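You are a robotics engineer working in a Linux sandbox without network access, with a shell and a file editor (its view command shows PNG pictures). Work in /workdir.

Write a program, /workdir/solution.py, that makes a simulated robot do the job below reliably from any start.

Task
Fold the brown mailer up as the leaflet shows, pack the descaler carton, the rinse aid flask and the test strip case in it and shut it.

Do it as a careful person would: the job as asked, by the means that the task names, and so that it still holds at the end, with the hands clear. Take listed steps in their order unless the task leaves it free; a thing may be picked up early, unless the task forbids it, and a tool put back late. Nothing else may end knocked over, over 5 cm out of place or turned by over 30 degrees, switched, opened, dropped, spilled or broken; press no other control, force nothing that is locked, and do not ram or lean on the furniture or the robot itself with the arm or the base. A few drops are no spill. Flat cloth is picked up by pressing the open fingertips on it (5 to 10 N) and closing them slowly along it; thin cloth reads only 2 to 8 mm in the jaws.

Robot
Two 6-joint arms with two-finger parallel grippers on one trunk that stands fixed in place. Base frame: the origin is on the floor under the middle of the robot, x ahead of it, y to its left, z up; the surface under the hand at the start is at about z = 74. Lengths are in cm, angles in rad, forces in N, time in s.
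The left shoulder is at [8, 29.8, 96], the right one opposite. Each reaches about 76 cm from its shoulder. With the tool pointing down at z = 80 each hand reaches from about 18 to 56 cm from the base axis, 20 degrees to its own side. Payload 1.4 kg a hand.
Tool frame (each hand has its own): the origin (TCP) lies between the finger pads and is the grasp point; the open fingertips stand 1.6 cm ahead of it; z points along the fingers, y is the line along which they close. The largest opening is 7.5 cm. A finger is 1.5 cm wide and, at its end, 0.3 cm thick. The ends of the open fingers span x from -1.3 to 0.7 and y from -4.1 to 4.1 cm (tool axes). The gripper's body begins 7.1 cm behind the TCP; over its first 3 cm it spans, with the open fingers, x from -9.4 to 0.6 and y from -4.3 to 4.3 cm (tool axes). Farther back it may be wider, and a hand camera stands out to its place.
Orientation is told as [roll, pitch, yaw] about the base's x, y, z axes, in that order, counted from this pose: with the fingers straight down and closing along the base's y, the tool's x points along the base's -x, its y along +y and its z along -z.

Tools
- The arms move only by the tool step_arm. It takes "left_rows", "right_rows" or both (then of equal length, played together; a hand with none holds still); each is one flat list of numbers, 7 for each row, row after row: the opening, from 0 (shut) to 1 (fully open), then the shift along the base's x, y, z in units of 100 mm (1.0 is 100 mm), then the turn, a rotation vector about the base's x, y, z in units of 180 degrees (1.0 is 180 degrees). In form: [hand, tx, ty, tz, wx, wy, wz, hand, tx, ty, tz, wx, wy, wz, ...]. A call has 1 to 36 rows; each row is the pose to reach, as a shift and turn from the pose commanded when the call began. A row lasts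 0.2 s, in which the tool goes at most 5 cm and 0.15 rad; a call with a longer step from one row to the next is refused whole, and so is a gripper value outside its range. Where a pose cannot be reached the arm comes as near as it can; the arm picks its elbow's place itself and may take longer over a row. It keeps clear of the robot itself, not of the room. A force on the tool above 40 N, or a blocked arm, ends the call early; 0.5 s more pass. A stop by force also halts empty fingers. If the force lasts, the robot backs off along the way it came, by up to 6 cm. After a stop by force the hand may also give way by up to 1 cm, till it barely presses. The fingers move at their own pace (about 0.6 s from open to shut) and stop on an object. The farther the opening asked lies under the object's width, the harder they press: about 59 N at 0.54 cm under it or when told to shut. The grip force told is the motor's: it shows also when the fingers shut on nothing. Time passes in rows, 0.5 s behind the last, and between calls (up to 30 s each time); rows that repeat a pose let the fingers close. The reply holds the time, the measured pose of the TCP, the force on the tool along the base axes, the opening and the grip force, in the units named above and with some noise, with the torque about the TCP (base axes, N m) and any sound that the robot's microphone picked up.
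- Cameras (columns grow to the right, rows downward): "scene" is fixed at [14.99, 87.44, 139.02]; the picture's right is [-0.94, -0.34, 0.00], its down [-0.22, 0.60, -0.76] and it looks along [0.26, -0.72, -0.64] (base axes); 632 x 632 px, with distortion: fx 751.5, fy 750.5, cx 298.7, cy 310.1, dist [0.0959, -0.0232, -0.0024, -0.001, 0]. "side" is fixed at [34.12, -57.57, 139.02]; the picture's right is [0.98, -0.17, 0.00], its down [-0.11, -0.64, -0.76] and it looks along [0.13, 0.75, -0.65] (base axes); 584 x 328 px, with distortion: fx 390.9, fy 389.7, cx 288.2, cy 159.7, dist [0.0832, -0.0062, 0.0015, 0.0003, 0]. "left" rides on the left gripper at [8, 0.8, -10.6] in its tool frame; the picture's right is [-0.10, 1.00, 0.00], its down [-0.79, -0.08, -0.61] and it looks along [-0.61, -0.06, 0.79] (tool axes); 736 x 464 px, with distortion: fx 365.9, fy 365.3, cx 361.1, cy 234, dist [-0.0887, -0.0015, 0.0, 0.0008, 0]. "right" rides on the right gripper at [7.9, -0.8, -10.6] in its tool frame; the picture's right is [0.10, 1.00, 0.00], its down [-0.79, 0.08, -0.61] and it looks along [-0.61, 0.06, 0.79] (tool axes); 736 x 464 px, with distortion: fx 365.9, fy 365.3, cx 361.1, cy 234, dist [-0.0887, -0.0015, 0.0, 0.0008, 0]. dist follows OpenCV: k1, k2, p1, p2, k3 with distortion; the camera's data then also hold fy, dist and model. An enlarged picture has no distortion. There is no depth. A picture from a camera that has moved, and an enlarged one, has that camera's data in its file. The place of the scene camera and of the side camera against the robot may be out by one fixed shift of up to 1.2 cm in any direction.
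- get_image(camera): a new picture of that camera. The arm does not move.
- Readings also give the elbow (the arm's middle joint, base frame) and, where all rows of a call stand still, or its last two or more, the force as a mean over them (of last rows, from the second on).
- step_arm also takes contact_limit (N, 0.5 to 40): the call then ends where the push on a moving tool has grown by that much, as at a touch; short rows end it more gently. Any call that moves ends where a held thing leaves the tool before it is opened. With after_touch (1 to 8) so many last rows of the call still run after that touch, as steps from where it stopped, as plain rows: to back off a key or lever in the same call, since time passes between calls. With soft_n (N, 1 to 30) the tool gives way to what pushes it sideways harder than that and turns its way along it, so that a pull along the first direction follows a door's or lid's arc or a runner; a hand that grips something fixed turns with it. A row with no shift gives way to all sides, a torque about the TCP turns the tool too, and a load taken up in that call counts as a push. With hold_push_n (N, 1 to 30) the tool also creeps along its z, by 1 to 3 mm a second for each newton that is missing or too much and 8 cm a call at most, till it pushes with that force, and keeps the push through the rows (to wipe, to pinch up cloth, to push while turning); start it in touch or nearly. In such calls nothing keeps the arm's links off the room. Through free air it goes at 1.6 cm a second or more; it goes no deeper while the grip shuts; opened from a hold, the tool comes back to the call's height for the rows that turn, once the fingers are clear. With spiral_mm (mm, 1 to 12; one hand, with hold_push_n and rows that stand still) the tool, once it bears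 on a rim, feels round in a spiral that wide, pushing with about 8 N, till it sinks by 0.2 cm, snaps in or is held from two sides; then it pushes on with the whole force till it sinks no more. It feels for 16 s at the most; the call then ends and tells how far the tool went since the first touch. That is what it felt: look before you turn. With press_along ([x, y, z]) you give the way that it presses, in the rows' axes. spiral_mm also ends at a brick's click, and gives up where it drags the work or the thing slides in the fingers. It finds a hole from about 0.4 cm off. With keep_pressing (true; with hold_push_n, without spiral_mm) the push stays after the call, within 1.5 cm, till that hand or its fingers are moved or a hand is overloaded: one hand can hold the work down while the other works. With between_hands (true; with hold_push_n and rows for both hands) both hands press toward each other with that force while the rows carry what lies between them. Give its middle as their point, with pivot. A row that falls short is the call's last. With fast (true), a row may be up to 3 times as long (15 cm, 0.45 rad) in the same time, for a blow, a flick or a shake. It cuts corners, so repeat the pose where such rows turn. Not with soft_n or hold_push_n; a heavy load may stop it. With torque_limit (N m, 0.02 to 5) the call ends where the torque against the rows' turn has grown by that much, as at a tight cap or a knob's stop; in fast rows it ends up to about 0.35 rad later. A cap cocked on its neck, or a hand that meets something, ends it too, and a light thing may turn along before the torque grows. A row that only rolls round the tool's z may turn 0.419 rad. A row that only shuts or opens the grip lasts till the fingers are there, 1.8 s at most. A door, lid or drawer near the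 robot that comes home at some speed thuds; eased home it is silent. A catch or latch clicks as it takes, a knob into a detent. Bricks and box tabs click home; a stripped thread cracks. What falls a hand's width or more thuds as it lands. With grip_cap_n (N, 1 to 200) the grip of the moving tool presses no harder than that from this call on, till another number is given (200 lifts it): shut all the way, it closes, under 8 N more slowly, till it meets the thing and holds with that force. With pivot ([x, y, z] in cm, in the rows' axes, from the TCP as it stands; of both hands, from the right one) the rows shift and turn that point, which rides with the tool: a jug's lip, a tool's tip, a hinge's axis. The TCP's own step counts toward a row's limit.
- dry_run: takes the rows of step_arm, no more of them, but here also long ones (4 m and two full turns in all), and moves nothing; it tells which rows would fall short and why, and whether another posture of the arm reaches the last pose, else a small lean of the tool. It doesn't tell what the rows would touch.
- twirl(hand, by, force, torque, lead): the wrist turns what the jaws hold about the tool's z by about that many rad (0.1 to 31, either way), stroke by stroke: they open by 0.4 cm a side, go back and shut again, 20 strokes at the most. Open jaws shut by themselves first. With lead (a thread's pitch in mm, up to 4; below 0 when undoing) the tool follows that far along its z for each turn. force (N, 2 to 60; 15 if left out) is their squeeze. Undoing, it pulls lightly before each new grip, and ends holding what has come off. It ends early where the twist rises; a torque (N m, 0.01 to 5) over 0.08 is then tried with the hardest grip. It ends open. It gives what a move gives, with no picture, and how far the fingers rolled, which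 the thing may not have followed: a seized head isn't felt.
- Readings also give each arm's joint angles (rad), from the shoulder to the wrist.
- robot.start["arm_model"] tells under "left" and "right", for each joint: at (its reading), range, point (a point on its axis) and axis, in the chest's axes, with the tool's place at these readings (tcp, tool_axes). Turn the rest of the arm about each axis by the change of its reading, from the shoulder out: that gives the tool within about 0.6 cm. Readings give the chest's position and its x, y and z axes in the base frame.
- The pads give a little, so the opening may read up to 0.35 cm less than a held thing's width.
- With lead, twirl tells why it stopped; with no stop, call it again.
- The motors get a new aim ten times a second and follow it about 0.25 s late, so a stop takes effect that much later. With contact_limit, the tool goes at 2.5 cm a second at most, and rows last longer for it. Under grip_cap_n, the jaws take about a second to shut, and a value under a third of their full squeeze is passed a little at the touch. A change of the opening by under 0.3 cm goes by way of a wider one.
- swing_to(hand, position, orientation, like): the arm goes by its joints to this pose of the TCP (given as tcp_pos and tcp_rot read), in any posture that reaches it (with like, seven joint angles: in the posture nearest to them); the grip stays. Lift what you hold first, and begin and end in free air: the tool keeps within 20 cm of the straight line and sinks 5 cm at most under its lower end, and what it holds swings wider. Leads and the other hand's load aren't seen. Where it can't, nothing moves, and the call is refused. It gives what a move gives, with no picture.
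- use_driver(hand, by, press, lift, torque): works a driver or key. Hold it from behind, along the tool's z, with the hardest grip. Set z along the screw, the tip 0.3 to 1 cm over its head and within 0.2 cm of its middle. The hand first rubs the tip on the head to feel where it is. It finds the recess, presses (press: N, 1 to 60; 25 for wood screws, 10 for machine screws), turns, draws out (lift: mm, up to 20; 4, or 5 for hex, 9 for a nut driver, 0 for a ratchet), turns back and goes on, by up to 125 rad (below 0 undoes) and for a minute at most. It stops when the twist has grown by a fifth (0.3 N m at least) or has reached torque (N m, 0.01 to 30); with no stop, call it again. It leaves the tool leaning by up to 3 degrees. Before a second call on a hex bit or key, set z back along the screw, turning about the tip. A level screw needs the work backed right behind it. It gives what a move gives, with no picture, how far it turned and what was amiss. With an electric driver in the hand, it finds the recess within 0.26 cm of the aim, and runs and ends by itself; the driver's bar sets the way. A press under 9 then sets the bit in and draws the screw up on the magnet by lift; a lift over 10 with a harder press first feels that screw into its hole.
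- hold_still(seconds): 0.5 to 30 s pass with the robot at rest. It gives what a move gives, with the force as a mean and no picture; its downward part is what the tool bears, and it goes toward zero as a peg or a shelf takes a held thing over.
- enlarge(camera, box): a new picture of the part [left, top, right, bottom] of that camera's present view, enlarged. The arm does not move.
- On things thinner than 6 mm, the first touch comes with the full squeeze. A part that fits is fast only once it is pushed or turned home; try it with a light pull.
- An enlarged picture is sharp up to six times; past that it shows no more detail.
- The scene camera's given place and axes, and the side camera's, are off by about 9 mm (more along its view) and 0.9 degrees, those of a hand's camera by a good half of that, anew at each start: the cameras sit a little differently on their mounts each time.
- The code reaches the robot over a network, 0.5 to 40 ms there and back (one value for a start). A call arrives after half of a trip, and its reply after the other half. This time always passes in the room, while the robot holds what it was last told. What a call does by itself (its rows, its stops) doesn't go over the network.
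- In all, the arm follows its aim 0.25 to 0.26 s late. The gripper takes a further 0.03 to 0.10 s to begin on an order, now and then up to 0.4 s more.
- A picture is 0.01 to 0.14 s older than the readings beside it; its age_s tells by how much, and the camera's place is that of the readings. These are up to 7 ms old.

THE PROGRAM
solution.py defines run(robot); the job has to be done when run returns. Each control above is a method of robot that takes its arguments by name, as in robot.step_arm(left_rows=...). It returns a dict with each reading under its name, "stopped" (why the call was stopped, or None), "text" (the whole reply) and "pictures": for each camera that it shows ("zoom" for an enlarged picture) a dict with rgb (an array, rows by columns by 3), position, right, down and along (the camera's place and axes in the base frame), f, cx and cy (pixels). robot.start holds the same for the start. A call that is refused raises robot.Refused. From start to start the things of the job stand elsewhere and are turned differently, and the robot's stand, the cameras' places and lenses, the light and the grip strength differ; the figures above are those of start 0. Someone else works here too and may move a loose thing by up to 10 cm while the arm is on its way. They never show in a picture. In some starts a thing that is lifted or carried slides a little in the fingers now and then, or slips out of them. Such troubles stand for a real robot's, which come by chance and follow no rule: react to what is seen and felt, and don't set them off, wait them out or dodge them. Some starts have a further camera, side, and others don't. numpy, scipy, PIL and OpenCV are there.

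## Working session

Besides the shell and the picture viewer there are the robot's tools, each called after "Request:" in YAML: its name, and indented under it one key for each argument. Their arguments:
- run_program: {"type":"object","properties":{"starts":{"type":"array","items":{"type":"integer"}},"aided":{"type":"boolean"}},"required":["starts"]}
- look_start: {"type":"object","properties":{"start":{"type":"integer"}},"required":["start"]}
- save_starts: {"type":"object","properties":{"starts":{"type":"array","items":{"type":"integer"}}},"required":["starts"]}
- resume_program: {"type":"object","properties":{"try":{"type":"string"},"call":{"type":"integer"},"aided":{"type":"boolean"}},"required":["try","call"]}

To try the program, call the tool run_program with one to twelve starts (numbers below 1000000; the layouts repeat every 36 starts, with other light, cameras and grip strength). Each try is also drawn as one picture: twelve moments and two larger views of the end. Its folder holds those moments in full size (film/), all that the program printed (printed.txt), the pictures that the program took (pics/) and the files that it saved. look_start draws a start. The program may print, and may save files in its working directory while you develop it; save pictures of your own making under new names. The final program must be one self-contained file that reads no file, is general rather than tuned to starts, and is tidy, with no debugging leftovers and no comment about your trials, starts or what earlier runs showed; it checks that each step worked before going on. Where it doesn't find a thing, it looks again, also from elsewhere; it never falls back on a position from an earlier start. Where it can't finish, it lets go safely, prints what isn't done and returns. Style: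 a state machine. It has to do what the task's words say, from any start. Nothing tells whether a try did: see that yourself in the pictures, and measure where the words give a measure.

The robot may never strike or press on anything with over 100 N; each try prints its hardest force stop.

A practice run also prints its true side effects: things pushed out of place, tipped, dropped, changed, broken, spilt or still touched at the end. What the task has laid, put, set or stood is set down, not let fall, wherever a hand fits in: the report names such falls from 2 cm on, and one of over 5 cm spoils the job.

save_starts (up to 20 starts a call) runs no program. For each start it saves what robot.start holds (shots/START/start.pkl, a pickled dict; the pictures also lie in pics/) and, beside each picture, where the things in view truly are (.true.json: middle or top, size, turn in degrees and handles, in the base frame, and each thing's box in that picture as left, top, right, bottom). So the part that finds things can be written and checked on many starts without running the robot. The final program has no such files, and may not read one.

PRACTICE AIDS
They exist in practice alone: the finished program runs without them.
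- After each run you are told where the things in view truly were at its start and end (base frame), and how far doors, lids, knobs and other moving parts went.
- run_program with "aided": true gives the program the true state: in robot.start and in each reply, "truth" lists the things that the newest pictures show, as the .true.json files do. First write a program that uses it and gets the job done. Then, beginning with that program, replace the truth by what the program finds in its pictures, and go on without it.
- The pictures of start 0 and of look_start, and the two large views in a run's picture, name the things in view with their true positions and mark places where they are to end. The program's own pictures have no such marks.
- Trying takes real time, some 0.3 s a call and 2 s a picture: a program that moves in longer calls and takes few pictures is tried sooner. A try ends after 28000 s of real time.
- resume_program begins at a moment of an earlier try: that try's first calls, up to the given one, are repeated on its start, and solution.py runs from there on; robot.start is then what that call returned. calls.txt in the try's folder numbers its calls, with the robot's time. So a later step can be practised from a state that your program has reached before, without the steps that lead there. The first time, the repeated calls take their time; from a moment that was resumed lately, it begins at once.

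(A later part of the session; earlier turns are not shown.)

```bash
cd /workdir && (FLAP=front timeout 550 sim/run dev/folds.py $(seq 0 2 35) > /tmp/f0.txt 2>&1 &  FLAP=front timeout 550 sim/run dev/folds.py $(seq 1 2 35) > /tmp/f1.txt 2>&1; wait; sort -n /tmp/f0.txt /tmp/f1.txt | sed 's/  */ /g; s/\. / /g; s/\.\]/]/g; s/\[ /[/g')
```

```text
0 front [41 18 122] l 0.7/0.7 z [-0.5 0.3 -0.8] w3 H [-7 3] -> 83 slid 0.2 1 e0.5 
1 front [40 0 -90] r 0.7/0.6 z [-0.5 0.3 -0.8] w3 H [-7 3] -> 82 slid 0.6 2 e1.3 
2 front [37 19 -73] r 0.7/1.0 z [-0.5 0.3 -0.8] w3 H [-7 3] -> 82 slid 0.5 2 e1.0 
3 front [36 4 -19] r 1.0/0.8 z [0 0.5 -0.8] w0 H [-7 4] -> 84 slid 0.1 0 e1.0 
4 front [41 -7 -96] l 0.7/1.0 z [0.5 0.3 -0.8] w3 H [7 3] -> 83 slid 0.4 -2 e1.1 
5 front [42 -16 -94] l 0.7/1.0 z [0.5 0.3 -0.8] w3 H [7 3] -> 82 slid 0.5 -3 e1.0 
6 front [33 21 -132] l 0.8/0.5 z [0.3 0.3 -0.9] w3 H [7 3] -> 83 slid 0.4 -2 e0.5 
7 front [36 7 -83] r 0.5/1.0 z [-0.5 0.3 -0.8] w3 H [-7 3] -> 83 slid 0.4 2 e0.8 
8 front [35 -5 -48] r 0.8/1.0 z [-0.3 0.3 -0.9] w3 H [-7 2] -> 84 slid 0.2 1 e0.5 
9 front [46 9 -107] r 0.7/0.9 z [-0.5 0.3 -0.8] w3 H [-7 3] -> 82 slid 0.7 3 e1.1 
10 front [40 0 -90] l 0.7/0.6 z [0.5 0.3 -0.8] w3 H [7 3] -> 82 slid 0.6 -2 e1.6 
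11 front [43 7 98] l 0.3/0.9 z [-0.5 0.2 -0.9] w3 H [-7 3] -> 81 slid 0.2 1 e0.9 
12 front [45 -2 -93] l 0.7/0.9 z [0.5 0.3 -0.8] w3 H [7 3] -> 83 slid 0.5 -2 e0.9 
14 front [47 -4 -14] r 1.0/0.8 z [0 0.5 -0.8] w0 H [-7 4] -> 83 slid 0.1 0 e0.9 
15 front [45 9 -59] r 0.8/1.0 z [-0.3 0.3 -0.9] w3 H [-7 2] -> 82 slid 0.2 1 e0.8 
16 front [34 2 -75] r 0.3/1.0 z [-0.3 0.3 -0.9] w3 H [-7 2] -> 84 slid 0.3 1 e0.8 
17 front [40 1 -55] r 0.8/1.0 z [-0.3 0.3 -0.9] w3 H [-7 2] -> 83 slid 0.3 1 e0.6 
18 front [42 -5 -97] l 0.7/1.0 z [0.5 0.3 -0.8] w3 H [7 3] -> 83 slid 0.4 -2 e0.7 
19 front [46 -2 -77] r 0.7/0.9 z [-0.3 0.5 -0.8] w0 H [-7 2] -> 83 slid 0.4 1 e1.0 
20 front [42 -2 -83] r 0.7/0.9 z [-0.5 0.3 -0.8] w3 H [-7 3] -> 83 slid 0.4 2 e0.8 
23 front [43 4 -106] l 0.8/0.9 z [0.3 0.3 -0.9] w3 H [7 3] -> 83 slid 0.5 -2 e0.6 
24 front [38 -11 -14] r 1.0/0.8 z [0 0.5 -0.8] w0 H [-7 4] -> 84 slid 0.1 0 e0.7 
26 front [34 4 -83] r 0.3/1.0 z [-0.5 0 -0.9] w3 H [-7 3] -> 83 slid 0.4 2 e1.1 
27 front [40 8 -69] r 0.7/1.0 z [-0.5 0.3 -0.8] w3 H [-7 3] -> 83 slid 0.3 1 e0.7 
28 front [38 10 -92] r 0.5/1.0 z [-0.5 0.3 -0.8] w3 H [-7 3] -> 83 slid 0.3 2 e0.8 
29 front [41 6 -130] l 0.8/1.0 z [0.3 0.3 -0.9] w3 H [7 2] -> 83 slid 0.3 -1 e0.5 
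31 front [39 1 -143] l 0.8/1.0 z [0.3 0.3 -0.9] w3 H [7 2] -> 83 slid 0.2 -1 e0.7 
33 front [35 0 -141] l 0.8/1.0 z [0.3 0.3 -0.9] w3 H [7 3] -> 84 slid 0.3 -1 e0.5 
34 front [46 8 -106] r 0.7/0.9 z [-0.5 0.3 -0.8] w3 H [-7 3] -> 82 slid 0.7 3 e1.0 
```

```bash
cd /workdir; ls; wc -l src/*; ls runs | tail -8
```

```text
data
dev
pics
runs
shots
sim
solution.py
src
start0
view
   299 src/a_geo.py
   145 src/b_kin.py
   433 src/c_eye.py
   111 src/d_cal.py
   188 src/e_arm.py
   336 src/f_moves.py
   272 src/g_plan.py
   179 src/h_crew.py
   471 src/i_job.py
  2434 total
070_start7
071_start7
072_start1
072_start3
072_start7
073_start1
073_start3
073_start7
```

```bash
cd /workdir; cat src/i_job.py
```

```text
# ------------------------------------------------------------- state machine

SEARCH = (((30, 30, 98), (42, 38)), ((36, 26, 100), (60, 26)), ((24, 36, 102), (30, 42)), ((34, 14, 100), (52, 8)),
          ((24, 18, 102), (28, 18)))
STANDING = {'front': 72, 'right wing': 86, 'left wing': 86, 'back': 62}
VISITS = {'inspect': 150, 'recover': 25, 'carry': 12, 'pry': 7}
ITEM_GRIP = 25
PINCH = 10
SIDE_SHAPES = list(product((0, 18, 36, 52, 66), (0, 12, 28, 48, 68, 90, 112, 135)))
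LID_SHAPES = ([(lid, tuck) for lid in (4, 16) for tuck in (0, 20, 40, 62)] + [(lid, 66) for lid in range(28, 130, 10)]
              + [(120, 35), (150, 106), (160, 102), (170, 94), (181, 86)])


def lone(name, angles):
    return [{name: angle} for angle in angles]


def side_shape(side, outer, bend):
    top = max(0, bend - 30) * 0.55
    return {side + ' outer': outer, side + ' top': top, side + ' inner': bend - top}


class Job(Crew):
    """The states.  Each is a method that returns the next state, or nothing to have the work inspected."""

    def __init__(self, robot):
        super().__init__(robot)
        self.table = self.flat_room = None
        self.items, self.shifts, self.packed, self.locked = {}, Counter(), [], set()
        self.visits, self.upset = Counter(), False

    def work(self, state=('survey',)):
        while state != ('done',):
            self.visits[state] += 1
            if self.visits[state] > VISITS.get(state[0], 5):
                return self.give_up(state)
            state = self.step(state)
        print('The mailer is packed and shut.')

    def step(self, state):
        try:
            return getattr(self, state[0])(*state[1:]) or ('inspect',)
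        except Setback as setback:
            print(f'{" ".join(state)}: {setback}')
            return 'recover',

    def recover(self):
        """Gets both hands off the work."""
        self.upset = True
        if self.laden:
            self.set_down(self.laden)
        for hand in reversed(list(self.releases)):
            self.back_off(hand)
        return ('survey',) if self.table is None else None

    def give_up(self, state):
        try:
            self.recover()
            if self.mailer:
                self.park_both()
        except Setback as setback:
            print(setback)
        left = [name for name in ITEMS if name not in self.packed]
        print(f'Not done: the step "{" ".join(state)}" keeps failing.', f'Not packed: {", ".join(left)}.' * bool(left),
              'The mailer is not shut.')

    def inspect(self):
        """Looks at the work with both hands and names the next state."""
        self.park_both()
        doubted = self.loose_creases() if self.upset else ()
        if not self.look(HANDS, 1.5, doubted):
            for hand in HANDS:
                self.park(hand, LOOKOUTS[1 + self.visits['recover',] % 3:])
            if not self.look(HANDS, 3, doubted):
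                raise Setback('the mailer is not seen clearly')
        self.upset = False
        self.note_items(self.views, [name for name in ITEMS if name not in self.packed])
        return self.next_state()

    def loose_creases(self):
        """The creases that a mishap may have bent."""
        parts = [side + part for side in HANDS if side not in self.locked for part in (' outer', ' inner', ' front ear', ' back ear')]
        return ['front', 'back'] * (not self.locked) + parts + ['left wing', 'right wing'] * (self.mailer.lid < 45)

    def next_state(self):
        mailer = self.mailer
        if len(self.packed) == len(ITEMS):
            return self.shutting()
        for name in ITEMS:
            if name not in self.items and name not in self.packed:
                return 'find', name
        for name, frame in self.items.items():
            if len(self.locked) < 2 and in_the_way(name, frame, self.needed_room() + (0, 2.6, 99)[min(self.shifts[name], 2)]):
                return 'shift', name
        if mailer['back'] < 10:
            if not mailer.frame.near(self.table.flat_place, 2.5, 7):
                return self.raising(first_flap(mailer)) or ('carry',)
            return self.raising('right wing') or self.raising('left wing') or ('crank',)
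        if mailer['back'] < STANDING['back'] and max(mailer['left back ear'], mailer['right back ear']) < 45:
            return 'crank',
        if not mailer.frame.near(BUILDING_PLACE, 2.2, 6):
            return 'carry',
        if not self.locked and self.raising('front'):
            return self.raising('front')
        for side in ('right', 'left'):
            if mailer[side + ' outer'] < 20 and min(mailer[side + ' front ear'], mailer[side + ' back ear']) < 70:
                return 'twist_ears', side
        for side in ('right', 'left'):
            if side not in self.locked:
                return ('pry', side + ' inner') if mailer[side + ' top'] + mailer[side + ' inner'] < LIFTED else ('roll', side)
        return 'pack', next(name for name in ITEMS if name not in self.packed)

    def needed_room(self):
        return self.flat_room if self.mailer['back'] < 10 else room_while_building(self.mailer)

    def shutting(self):
        """The state that takes the lid further toward shut."""
        mailer = self.mailer
        if mailer.lid > 175:
            return 'done',
        if mailer.lid > 135:
            return 'press_lid',
        if mailer.lid > 45:
            return 'tuck_in',
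        if not mailer.frame.near(SHUTTING_PLACE, 3, 8):
            return 'carry',
        return ('crease_tuck',) if mailer['tuck'] < 54 else ('tuck_in',)

    def raising(self, flap):
        """The state that takes a flap further toward standing, if it does not stand."""
        if self.mailer[flap] < STANDING[flap]:
            return ('pry' if self.mailer[flap] < LIFTED else 'fold'), flap
        return None

    def survey(self):
        """Finds the blank and the items, and measures the errors of the arms and their cameras against the blank."""
        for hand in HANDS:
            self.restart(hand, self.width(hand))
        views = [self.view(camera) for camera in ('scene', *HANDS)]
        for hand, view in zip(HANDS, views[1:]):
            self.calibration.fingers[hand] = fit_fingers(hand, [view])
            self.calibration.mounts[hand] = self.calibration.fingers[hand][0]
        fit = Fit(views, Mailer(find_blank(views)[0]), (2, 2, 4), np.zeros(len(NAMES)), (1, 1, 1, 2, 2, 3))
        fit.refine((16, 12, 9, 6, 4))
        self.mailer = fit.mailer()
        self.calibration.sightings, views = [], views[:1]
        for hand in HANDS:
            self.park(OTHER[hand], LOOKOUTS[2:])
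            views += self.sight_blank(hand)
        self.mailer = Mailer(self.calibration.solve(self.mailer.frame))
        for hand in HANDS:
            self.relax(hand)
        for view in views[1:]:
            view.place, view.axes = self.calibration.camera(view.hand, view.joints)
        self.park_both()
        self.note_items(views[1:])
        for name in ITEMS:
            views += [] if name in self.items else self.search(name)
        self.table = Table(views, self.mailer.outline() + [item_corners(name, frame) for name, frame in self.items.items()])
        self.flat_room = self.table.room_while_flat(self.mailer, first_flap(self.mailer))

    def sight_blank(self, hand):
        """Takes pictures of the blank from several sides for the calibration."""
        views = []
        for pose in plan_sightings(hand, self.mailer.frame.points((0, 5, 0))):
            if self.route(hand, pose):
                self.reach(hand, pose)
                view = self.view(hand)
                fit = Fit([view], self.mailer, np.zeros(3), np.zeros(len(NAMES)), (2, 2, 1, 3, 3, 5))
                fit.align(Fit.CAMERAS + np.array([0, 1, 2, 5]), (2, 2, 1, 4))
                fit.refine()
                if fit.share() > 0.7:
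                    self.calibration.add(hand, view.joints, fit)
                    views.append(view)
        if len(views) < 4:
            raise Setback(f'the {hand} hand has seen too little of the blank')
        return views

    def note_items(self, views, names=ITEMS):
        """Notes the items that the views show well, if they are new or have been moved."""
        for name in names:
            frame, quality = max((find_item(view, name) for view in views), key=lambda sighting: sighting[1])
            if quality > 0.55 and (name not in self.items or norm(frame.origin - self.items[name].origin) > 2):
                self.items[name] = frame

    def find(self, name):
        """Finds an item again that was moved or has slipped; it may have fallen into the box."""
        if self.locked:
            middle = self.mailer.frame.origin
            self.reach('right', gazing(middle + vec(-5, -4, 23), middle))
            if shows_inside(self.view('right'), name, self.mailer.frame):
                return self.packed.append(name)
        self.search(name)

    def search(self, name):
        """Looks over the table till an item is seen; returns the views that it took."""
        views = []
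        for hand, ((x, y, z), (far, aside)) in product(HANDS if name.endswith('flask') else HANDS[::-1], SEARCH):
            k = -SIGN[hand]
            pose = gazing(vec(x, k * y, z), vec(far, k * aside, TABLE))
            if ease(hand, [pose])[0] > 0 and self.route(hand, pose):
                self.reach(hand, pose)
                views.append(self.view(hand))
                self.note_items(views[-1:], [each for each in ITEMS if each not in self.items and each not in self.packed])
            if name in self.items:
                return views
        raise Setback(f'the {name} is nowhere to be seen')

    def pry(self, flap):
        """Bends a flat flap so far that its edge stays off the table."""
        _, hand, move, _ = plan_prying(self.mailer, flap)
        self.begin(hand, move)
        self.expect({flap: 12}, *lone(flap, (0, 6, 18, 24)))
        self.do(hand, move['press'], step=0.4, hold=1)
        self.arm[hand].cap = 13
        self.do(hand, move['close'], hold=4)
        self.do(hand, move['lift'], step=2, hold=8)
        self.let_go(hand, move['leave'])

    def fold(self, flap):
        """Folds the front wall or a wing well past square, so that it stays standing."""
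        (_, hand, move, swept), holder = plan_wedging(self.mailer, flap)
        self.hold(holder.hand, holder.move)
        self.begin(hand, move)
        ears = {side + ' front ear': -7 for side in HANDS}
        self.expect({flap: 87, **ears} if flap == 'front' else {flap: 102}, *lone(flap, range(0, 112, 8)))
        self.do(hand, move['meet'], step=0.5, hold=1)
        self.follow(hand, move['fold'] + move['fold'][-1:])
        self.wait(10 if flap == 'front' else 6)
        self.let_go(hand, move['back'] + move['leave'])
        self.let_go(holder.hand)

    def carry(self):
        """Takes the mailer by a standing flap to the place where the next steps are done."""
        goal = BUILDING_PLACE if self.mailer['back'] > 10 else self.table.flat_place
        goal = SHUTTING_PLACE if len(self.packed) == len(ITEMS) else goal
        (_, hand, move, _), frames = plan_carrying(self.mailer, carrying_frames(self.mailer, goal, self.table.far))
        self.go_over(hand, move, self.mailer.frame)
        self.park(OTHER[hand], avoid=ease(hand, [frame.pose(move['shut'][0]) for frame in frames])[1])
        self.begin(hand, move)
        self.shut_on(hand, move['shut'])
        grip = move['shut'][0]
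        self.play({hand: [frame.pose(grip.raised(0.4)) for frame in [self.mailer.frame] + frames[1:]] + [frames[-1].pose(grip)]},
                  swing=7.4, hold=1)
        self.mailer = self.mailer.moved(frames[-1])
        self.settle(hand)
        self.let_go(hand, move['leave'])

    def crank(self):
        """Folds the back wall."""
        (_, hand, move, _), holder = plan_cranking(self.mailer)
        self.hold(holder.hand, holder.move)
        self.begin(hand, move)
        self.shut_on(hand, move['shut'])
        self.expect({'back': 77, 'lid': -84, 'left back ear': -12, 'right back ear': -12},
                    *({'back': angle, 'lid': -angle * 1.1} for angle in range(0, 90, 10)))
        self.do(hand, move['fold'], step=1)
        self.wait(10)
        self.do(hand, move['back'], step=1)
        self.let_go(hand, move['leave'])
        self.let_go(holder.hand)

    def twist_ears(self, side):
        """Turns the two ears of one side in."""
        k = SIGN[side]
        self.hold(OTHER[side], holding((-k * 20.5, 0), -k * X, -10))
        for j, wall in ((1, 'back'), (-1, 'front')):
            ear = f'{side} {wall} ear'
            if self.mailer[ear] < 70:
                move = ear_twisting(k, j, self.mailer[wall], self.mailer[ear])
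                self.begin(side, move)
                self.shut_on(side, move['shut'])
                self.expect({ear: 90}, *lone(ear, range(0, 110, 12)))
                self.do(side, move['fold'], swing=7.4)
                self.wait(6.5 + 1.5 * j)
                self.do(side, move['back'], swing=7.4)
                self.let_go(side, move['leave'])
        self.let_go(OTHER[side])

    def roll(self, side):
        """Rolls a side wall over the ears and presses its tabs into the slots."""
        k, other, clicks = SIGN[side], OTHER[side], self.clicks
        if other in self.locked:
            self.hold(other, wall_gripping(-k, 0, 4, SIDE_LEAN, 12))
        else:
            self.hold(other, propping(-k, self.mailer['back'], self.mailer[other + ' back ear']))
            self.expect({'back': PROPPED})
        move = side_rolling(k, self.mailer[side + ' outer'], self.mailer[side + ' top'] + self.mailer[side + ' inner'])
        self.begin(side, move)
        self.expect(side_shape(side, 90, 180), *(side_shape(side, *shape) for shape in SIDE_SHAPES))
        self.do(side, move['meet'], step=0.5, hold=1)
        self.do(side, move['sweep'] + move['bend'], step=1)
        if self.error(side)[2] < -1.3:
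            raise Setback(f'the {side} inner wall does not go down')
        self.do(side, move['press'], step=1)
        self.wait(6)
        self.do(side, move['upright'])
        self.lock(side, move['leave'])
        if self.clicks > clicks:
            self.locked.add(side)
        self.let_go(other)

    def lock(self, side, leave):
        """Squeezes a rolled wall and draws it down; if its tabs do not click, presses on its top."""
        clicks, lock, seat = self.clicks, side_locking(SIGN[side], 14), side_seating(SIGN[side])
        self.do(side, lock['shut'], hold=2)
        if not 0.6 < self.width(side) < 1.7:
            raise Setback(f'the {side} wall is not in the jaws')
        self.arm[side].cap = 12
        self.do(side, lock['loosen'], hold=2)
        self.do(side, lock['slide'], step=0.3)
        self.do(side, lock['open'], step=1.5)
        self.arm[side].cap = FULL_GRIP
        self.do(side, leave, step=1.5)
        if self.clicks == clicks and self.look([side]) and self.mailer[side + ' outer'] > 80:
            self.do(side, seat['over'] + seat['down'], hold=2, free=True)
            self.settle(side)
            self.do(side, seat['press'], step=0.4, hold=2)
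            self.do(side, seat['leave'], hold=1)
        self.releases.pop(side)

    def over_item(self, name, hand, move):
        """Takes the hand down to an item, with a look from above and one from close by; returns the item's frame."""
        planned = self.items.pop(name)
        self.go_over(hand, move, planned)
        frame = follow_item(self.view(hand), name, planned)
        if frame is None:
            raise Setback(f'the {name} is not under the hand')
        for path in (move['near'], move['down']):
            self.items[name] = frame
            if not frame.near(planned, 3, 15):
                raise Setback(f'the {name} lies elsewhere now')
            self.releases[hand] = frame.poses(move['over'])
            self.play({hand: frame.poses([move['near'][0]] + path)}, step=2, hold=1, free=True)
            if path is move['near']:
                frame = follow_item(self.view(hand), name, frame) or frame
        self.settle(hand)
        return frame

    def pick(self, name, hand, move):
        grip = self.over_item(name, hand, move).pose(move['shut'][0])
        self.arm[hand].cap = ITEM_GRIP
        self.play({hand: [grip]}, hold=6)
        self.laden = hand
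        del self.items[name]
        self.check_load(name, hand)
        self.play({hand: [grip.raised(3.2)]}, step=1.2)
        self.check_load(name, hand)

    def check_load(self, name, hand):
        if abs(self.width(hand) - ITEMS[name][0][1]) > 0.9:
            raise Setback(f'the {name} is not in the jaws')

    def set_down(self, hand):
        """Lowers what the jaws hold till it bears on something, and lets go."""
        while self.width(hand) > 1 and self.goal(hand).place[2] > TABLE + 1.3:
            if self.bearing(hand) or self.error(hand)[2] < -0.35:
                break
            self.play({hand: [self.goal(hand).raised(-0.4)]})
        pose = self.goal(hand).raised(max(0, -self.error(hand)[2])).opened(min(FULL_WIDTH, self.width(hand) + 0.9))
        self.arm[hand].cap, self.laden = FULL_GRIP, None
        self.releases.pop(hand, None)
        self.play({hand: [pose] * 4 + [pose.raised(max(7, TABLE + 11.5 - pose.place[2]))]}, step=1.5)

    def shift(self, name):
        """Puts an item where it is out of the way and can be packed from."""
        frame, room = self.items[name], self.needed_room()
        others = [item_rim(other, place) for other, place in self.items.items() if other != name]
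        grips = plan_picking(name, frame, self.mailer)
        if not grips:
            return 'drag', name
        plan = plan_shifting(name, frame, grips, self.table, room, others)
        if plan:
            (_, hand, move, _), spot = plan
            self.pick(name, hand, move)
            grip = spot.pose(move['shut'][0])
            self.reach(hand, grip.raised(3.2))
            self.check_load(name, hand)
            self.play({hand: [grip.raised(0.3)]}, step=1, hold=1, free=True)
            self.items[name] = spot
            self.shifts[name] += 1
            self.set_down(hand)
        else:
            self.shifts[name] += 1

    def drag(self, name):
        """Pulls an item nearer that lies too far off to be gripped."""
        _, hand, move, _ = plan_dragging(name, self.items[name], self.mailer)
        frame = self.over_item(name, hand, move)
        del self.items[name]
        self.play({hand: frame.poses(move['pull'])}, step=1.2)
        self.releases[hand] = frame.poses(move['leave'])
        self.let_go(hand)

    def pack(self, name):
        """Lays an item in the box, on those that are there already."""
        floor = CARD + sum(ITEMS[each][0][2] for each in self.packed)
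        plans = plan_packing(name, self.items[name], self.mailer, floor)
        if not plans:
            return 'shift', name
        (_, hand, move, _), (_, _, laying, _) = plans[0]
        self.pick(name, hand, move)
        self.go_over(hand, {'over': laying['beside'] + laying['over']}, self.mailer.frame)
        self.check_load(name, hand)
        self.do(hand, laying['over'], step=2, hold=1, free=True)
        self.settle(hand)
        self.check_load(name, hand)
        self.do(hand, laying['down'], step=1, hold=1, free=True)
        self.set_down(hand)
        if shows_inside(self.view(hand), name, self.mailer.frame):
            self.packed.append(name)

    def expect_lid(self, lid, tuck):
        wall = self.mailer['back']
        self.expect({'lid': lid - wall, 'tuck': tuck}, *({'lid': lid - wall, 'tuck': tuck} for lid, tuck in LID_SHAPES))

    def crease_tuck(self):
        """Bends the tuck flap, so that a fingertip can get behind it."""
        _, move = plan_lid(self.mailer, tuck_creasing, 'bend the tuck flap')
        self.hold('right', wall_gripping(1, -2.3, 4.9, 42, 7))
        self.begin('left', move)
        self.shut_on('left', move['shut'])
        self.expect_lid(16, 64)
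        self.do('left', move['fold'], step=1.2, swing=7.4)
        self.wait(8)
        self.do('left', move['back'], step=1.2, swing=7.4)
        self.let_go('left', move['leave'])
        self.let_go('right')

    def tuck_in(self):
        """Pinches the tuck flap against the wings, swings the lid till the flap is inside the front wall and presses it shut."""
        lean, move = plan_lid(self.mailer, corner_pinching, 'shut the lid')
        if self.mailer.lid < 45:
            self.hold('right', wall_gripping(1, -2.3, 4.9, 42, 7))
        self.begin('left', move)
        self.expect_lid(45, 66)
        self.arm['left'].cap = PINCH
        self.follow('left', move['fold'])
        self.do('left', move['shut'], hold=5)
        self.check_pinch()
        if 'right' in self.releases:
            self.let_go('right')
        self.park('right')
        self.expect_lid(100, 68)
        self.follow('left', move['swing'], lid_hinge(self.mailer['back']))
        self.check_pinch()
        move = lid_pressing(self.mailer['back'], TUCKED_IN, self.width('left'), lean)
        self.do('left', move['lift'], step=0.5, swing=4)
        self.press_home(move)

    def check_pinch(self):
        """The jaws stay well apart only while they hold the tuck flap against the wings."""
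        if self.width('left') < 2:
            raise Setback('the lid has slipped out of the pinch')

    def press_lid(self):
        """Presses home a lid whose tuck flap is in already."""
        _, move = plan_lid(self.mailer, lambda wall, lid, _, lean: lid_pressing(wall, lid, 3, lean), 'press the lid')
        self.begin('left', move)
        self.press_home(move)

    def press_home(self, move):
        self.expect_lid(181, 86)
        self.do('left', move['press'], step=0.5)
        self.wait(10)
        self.let_go('left', move['leave'])


def run(robot):
    Job(robot).work()
```

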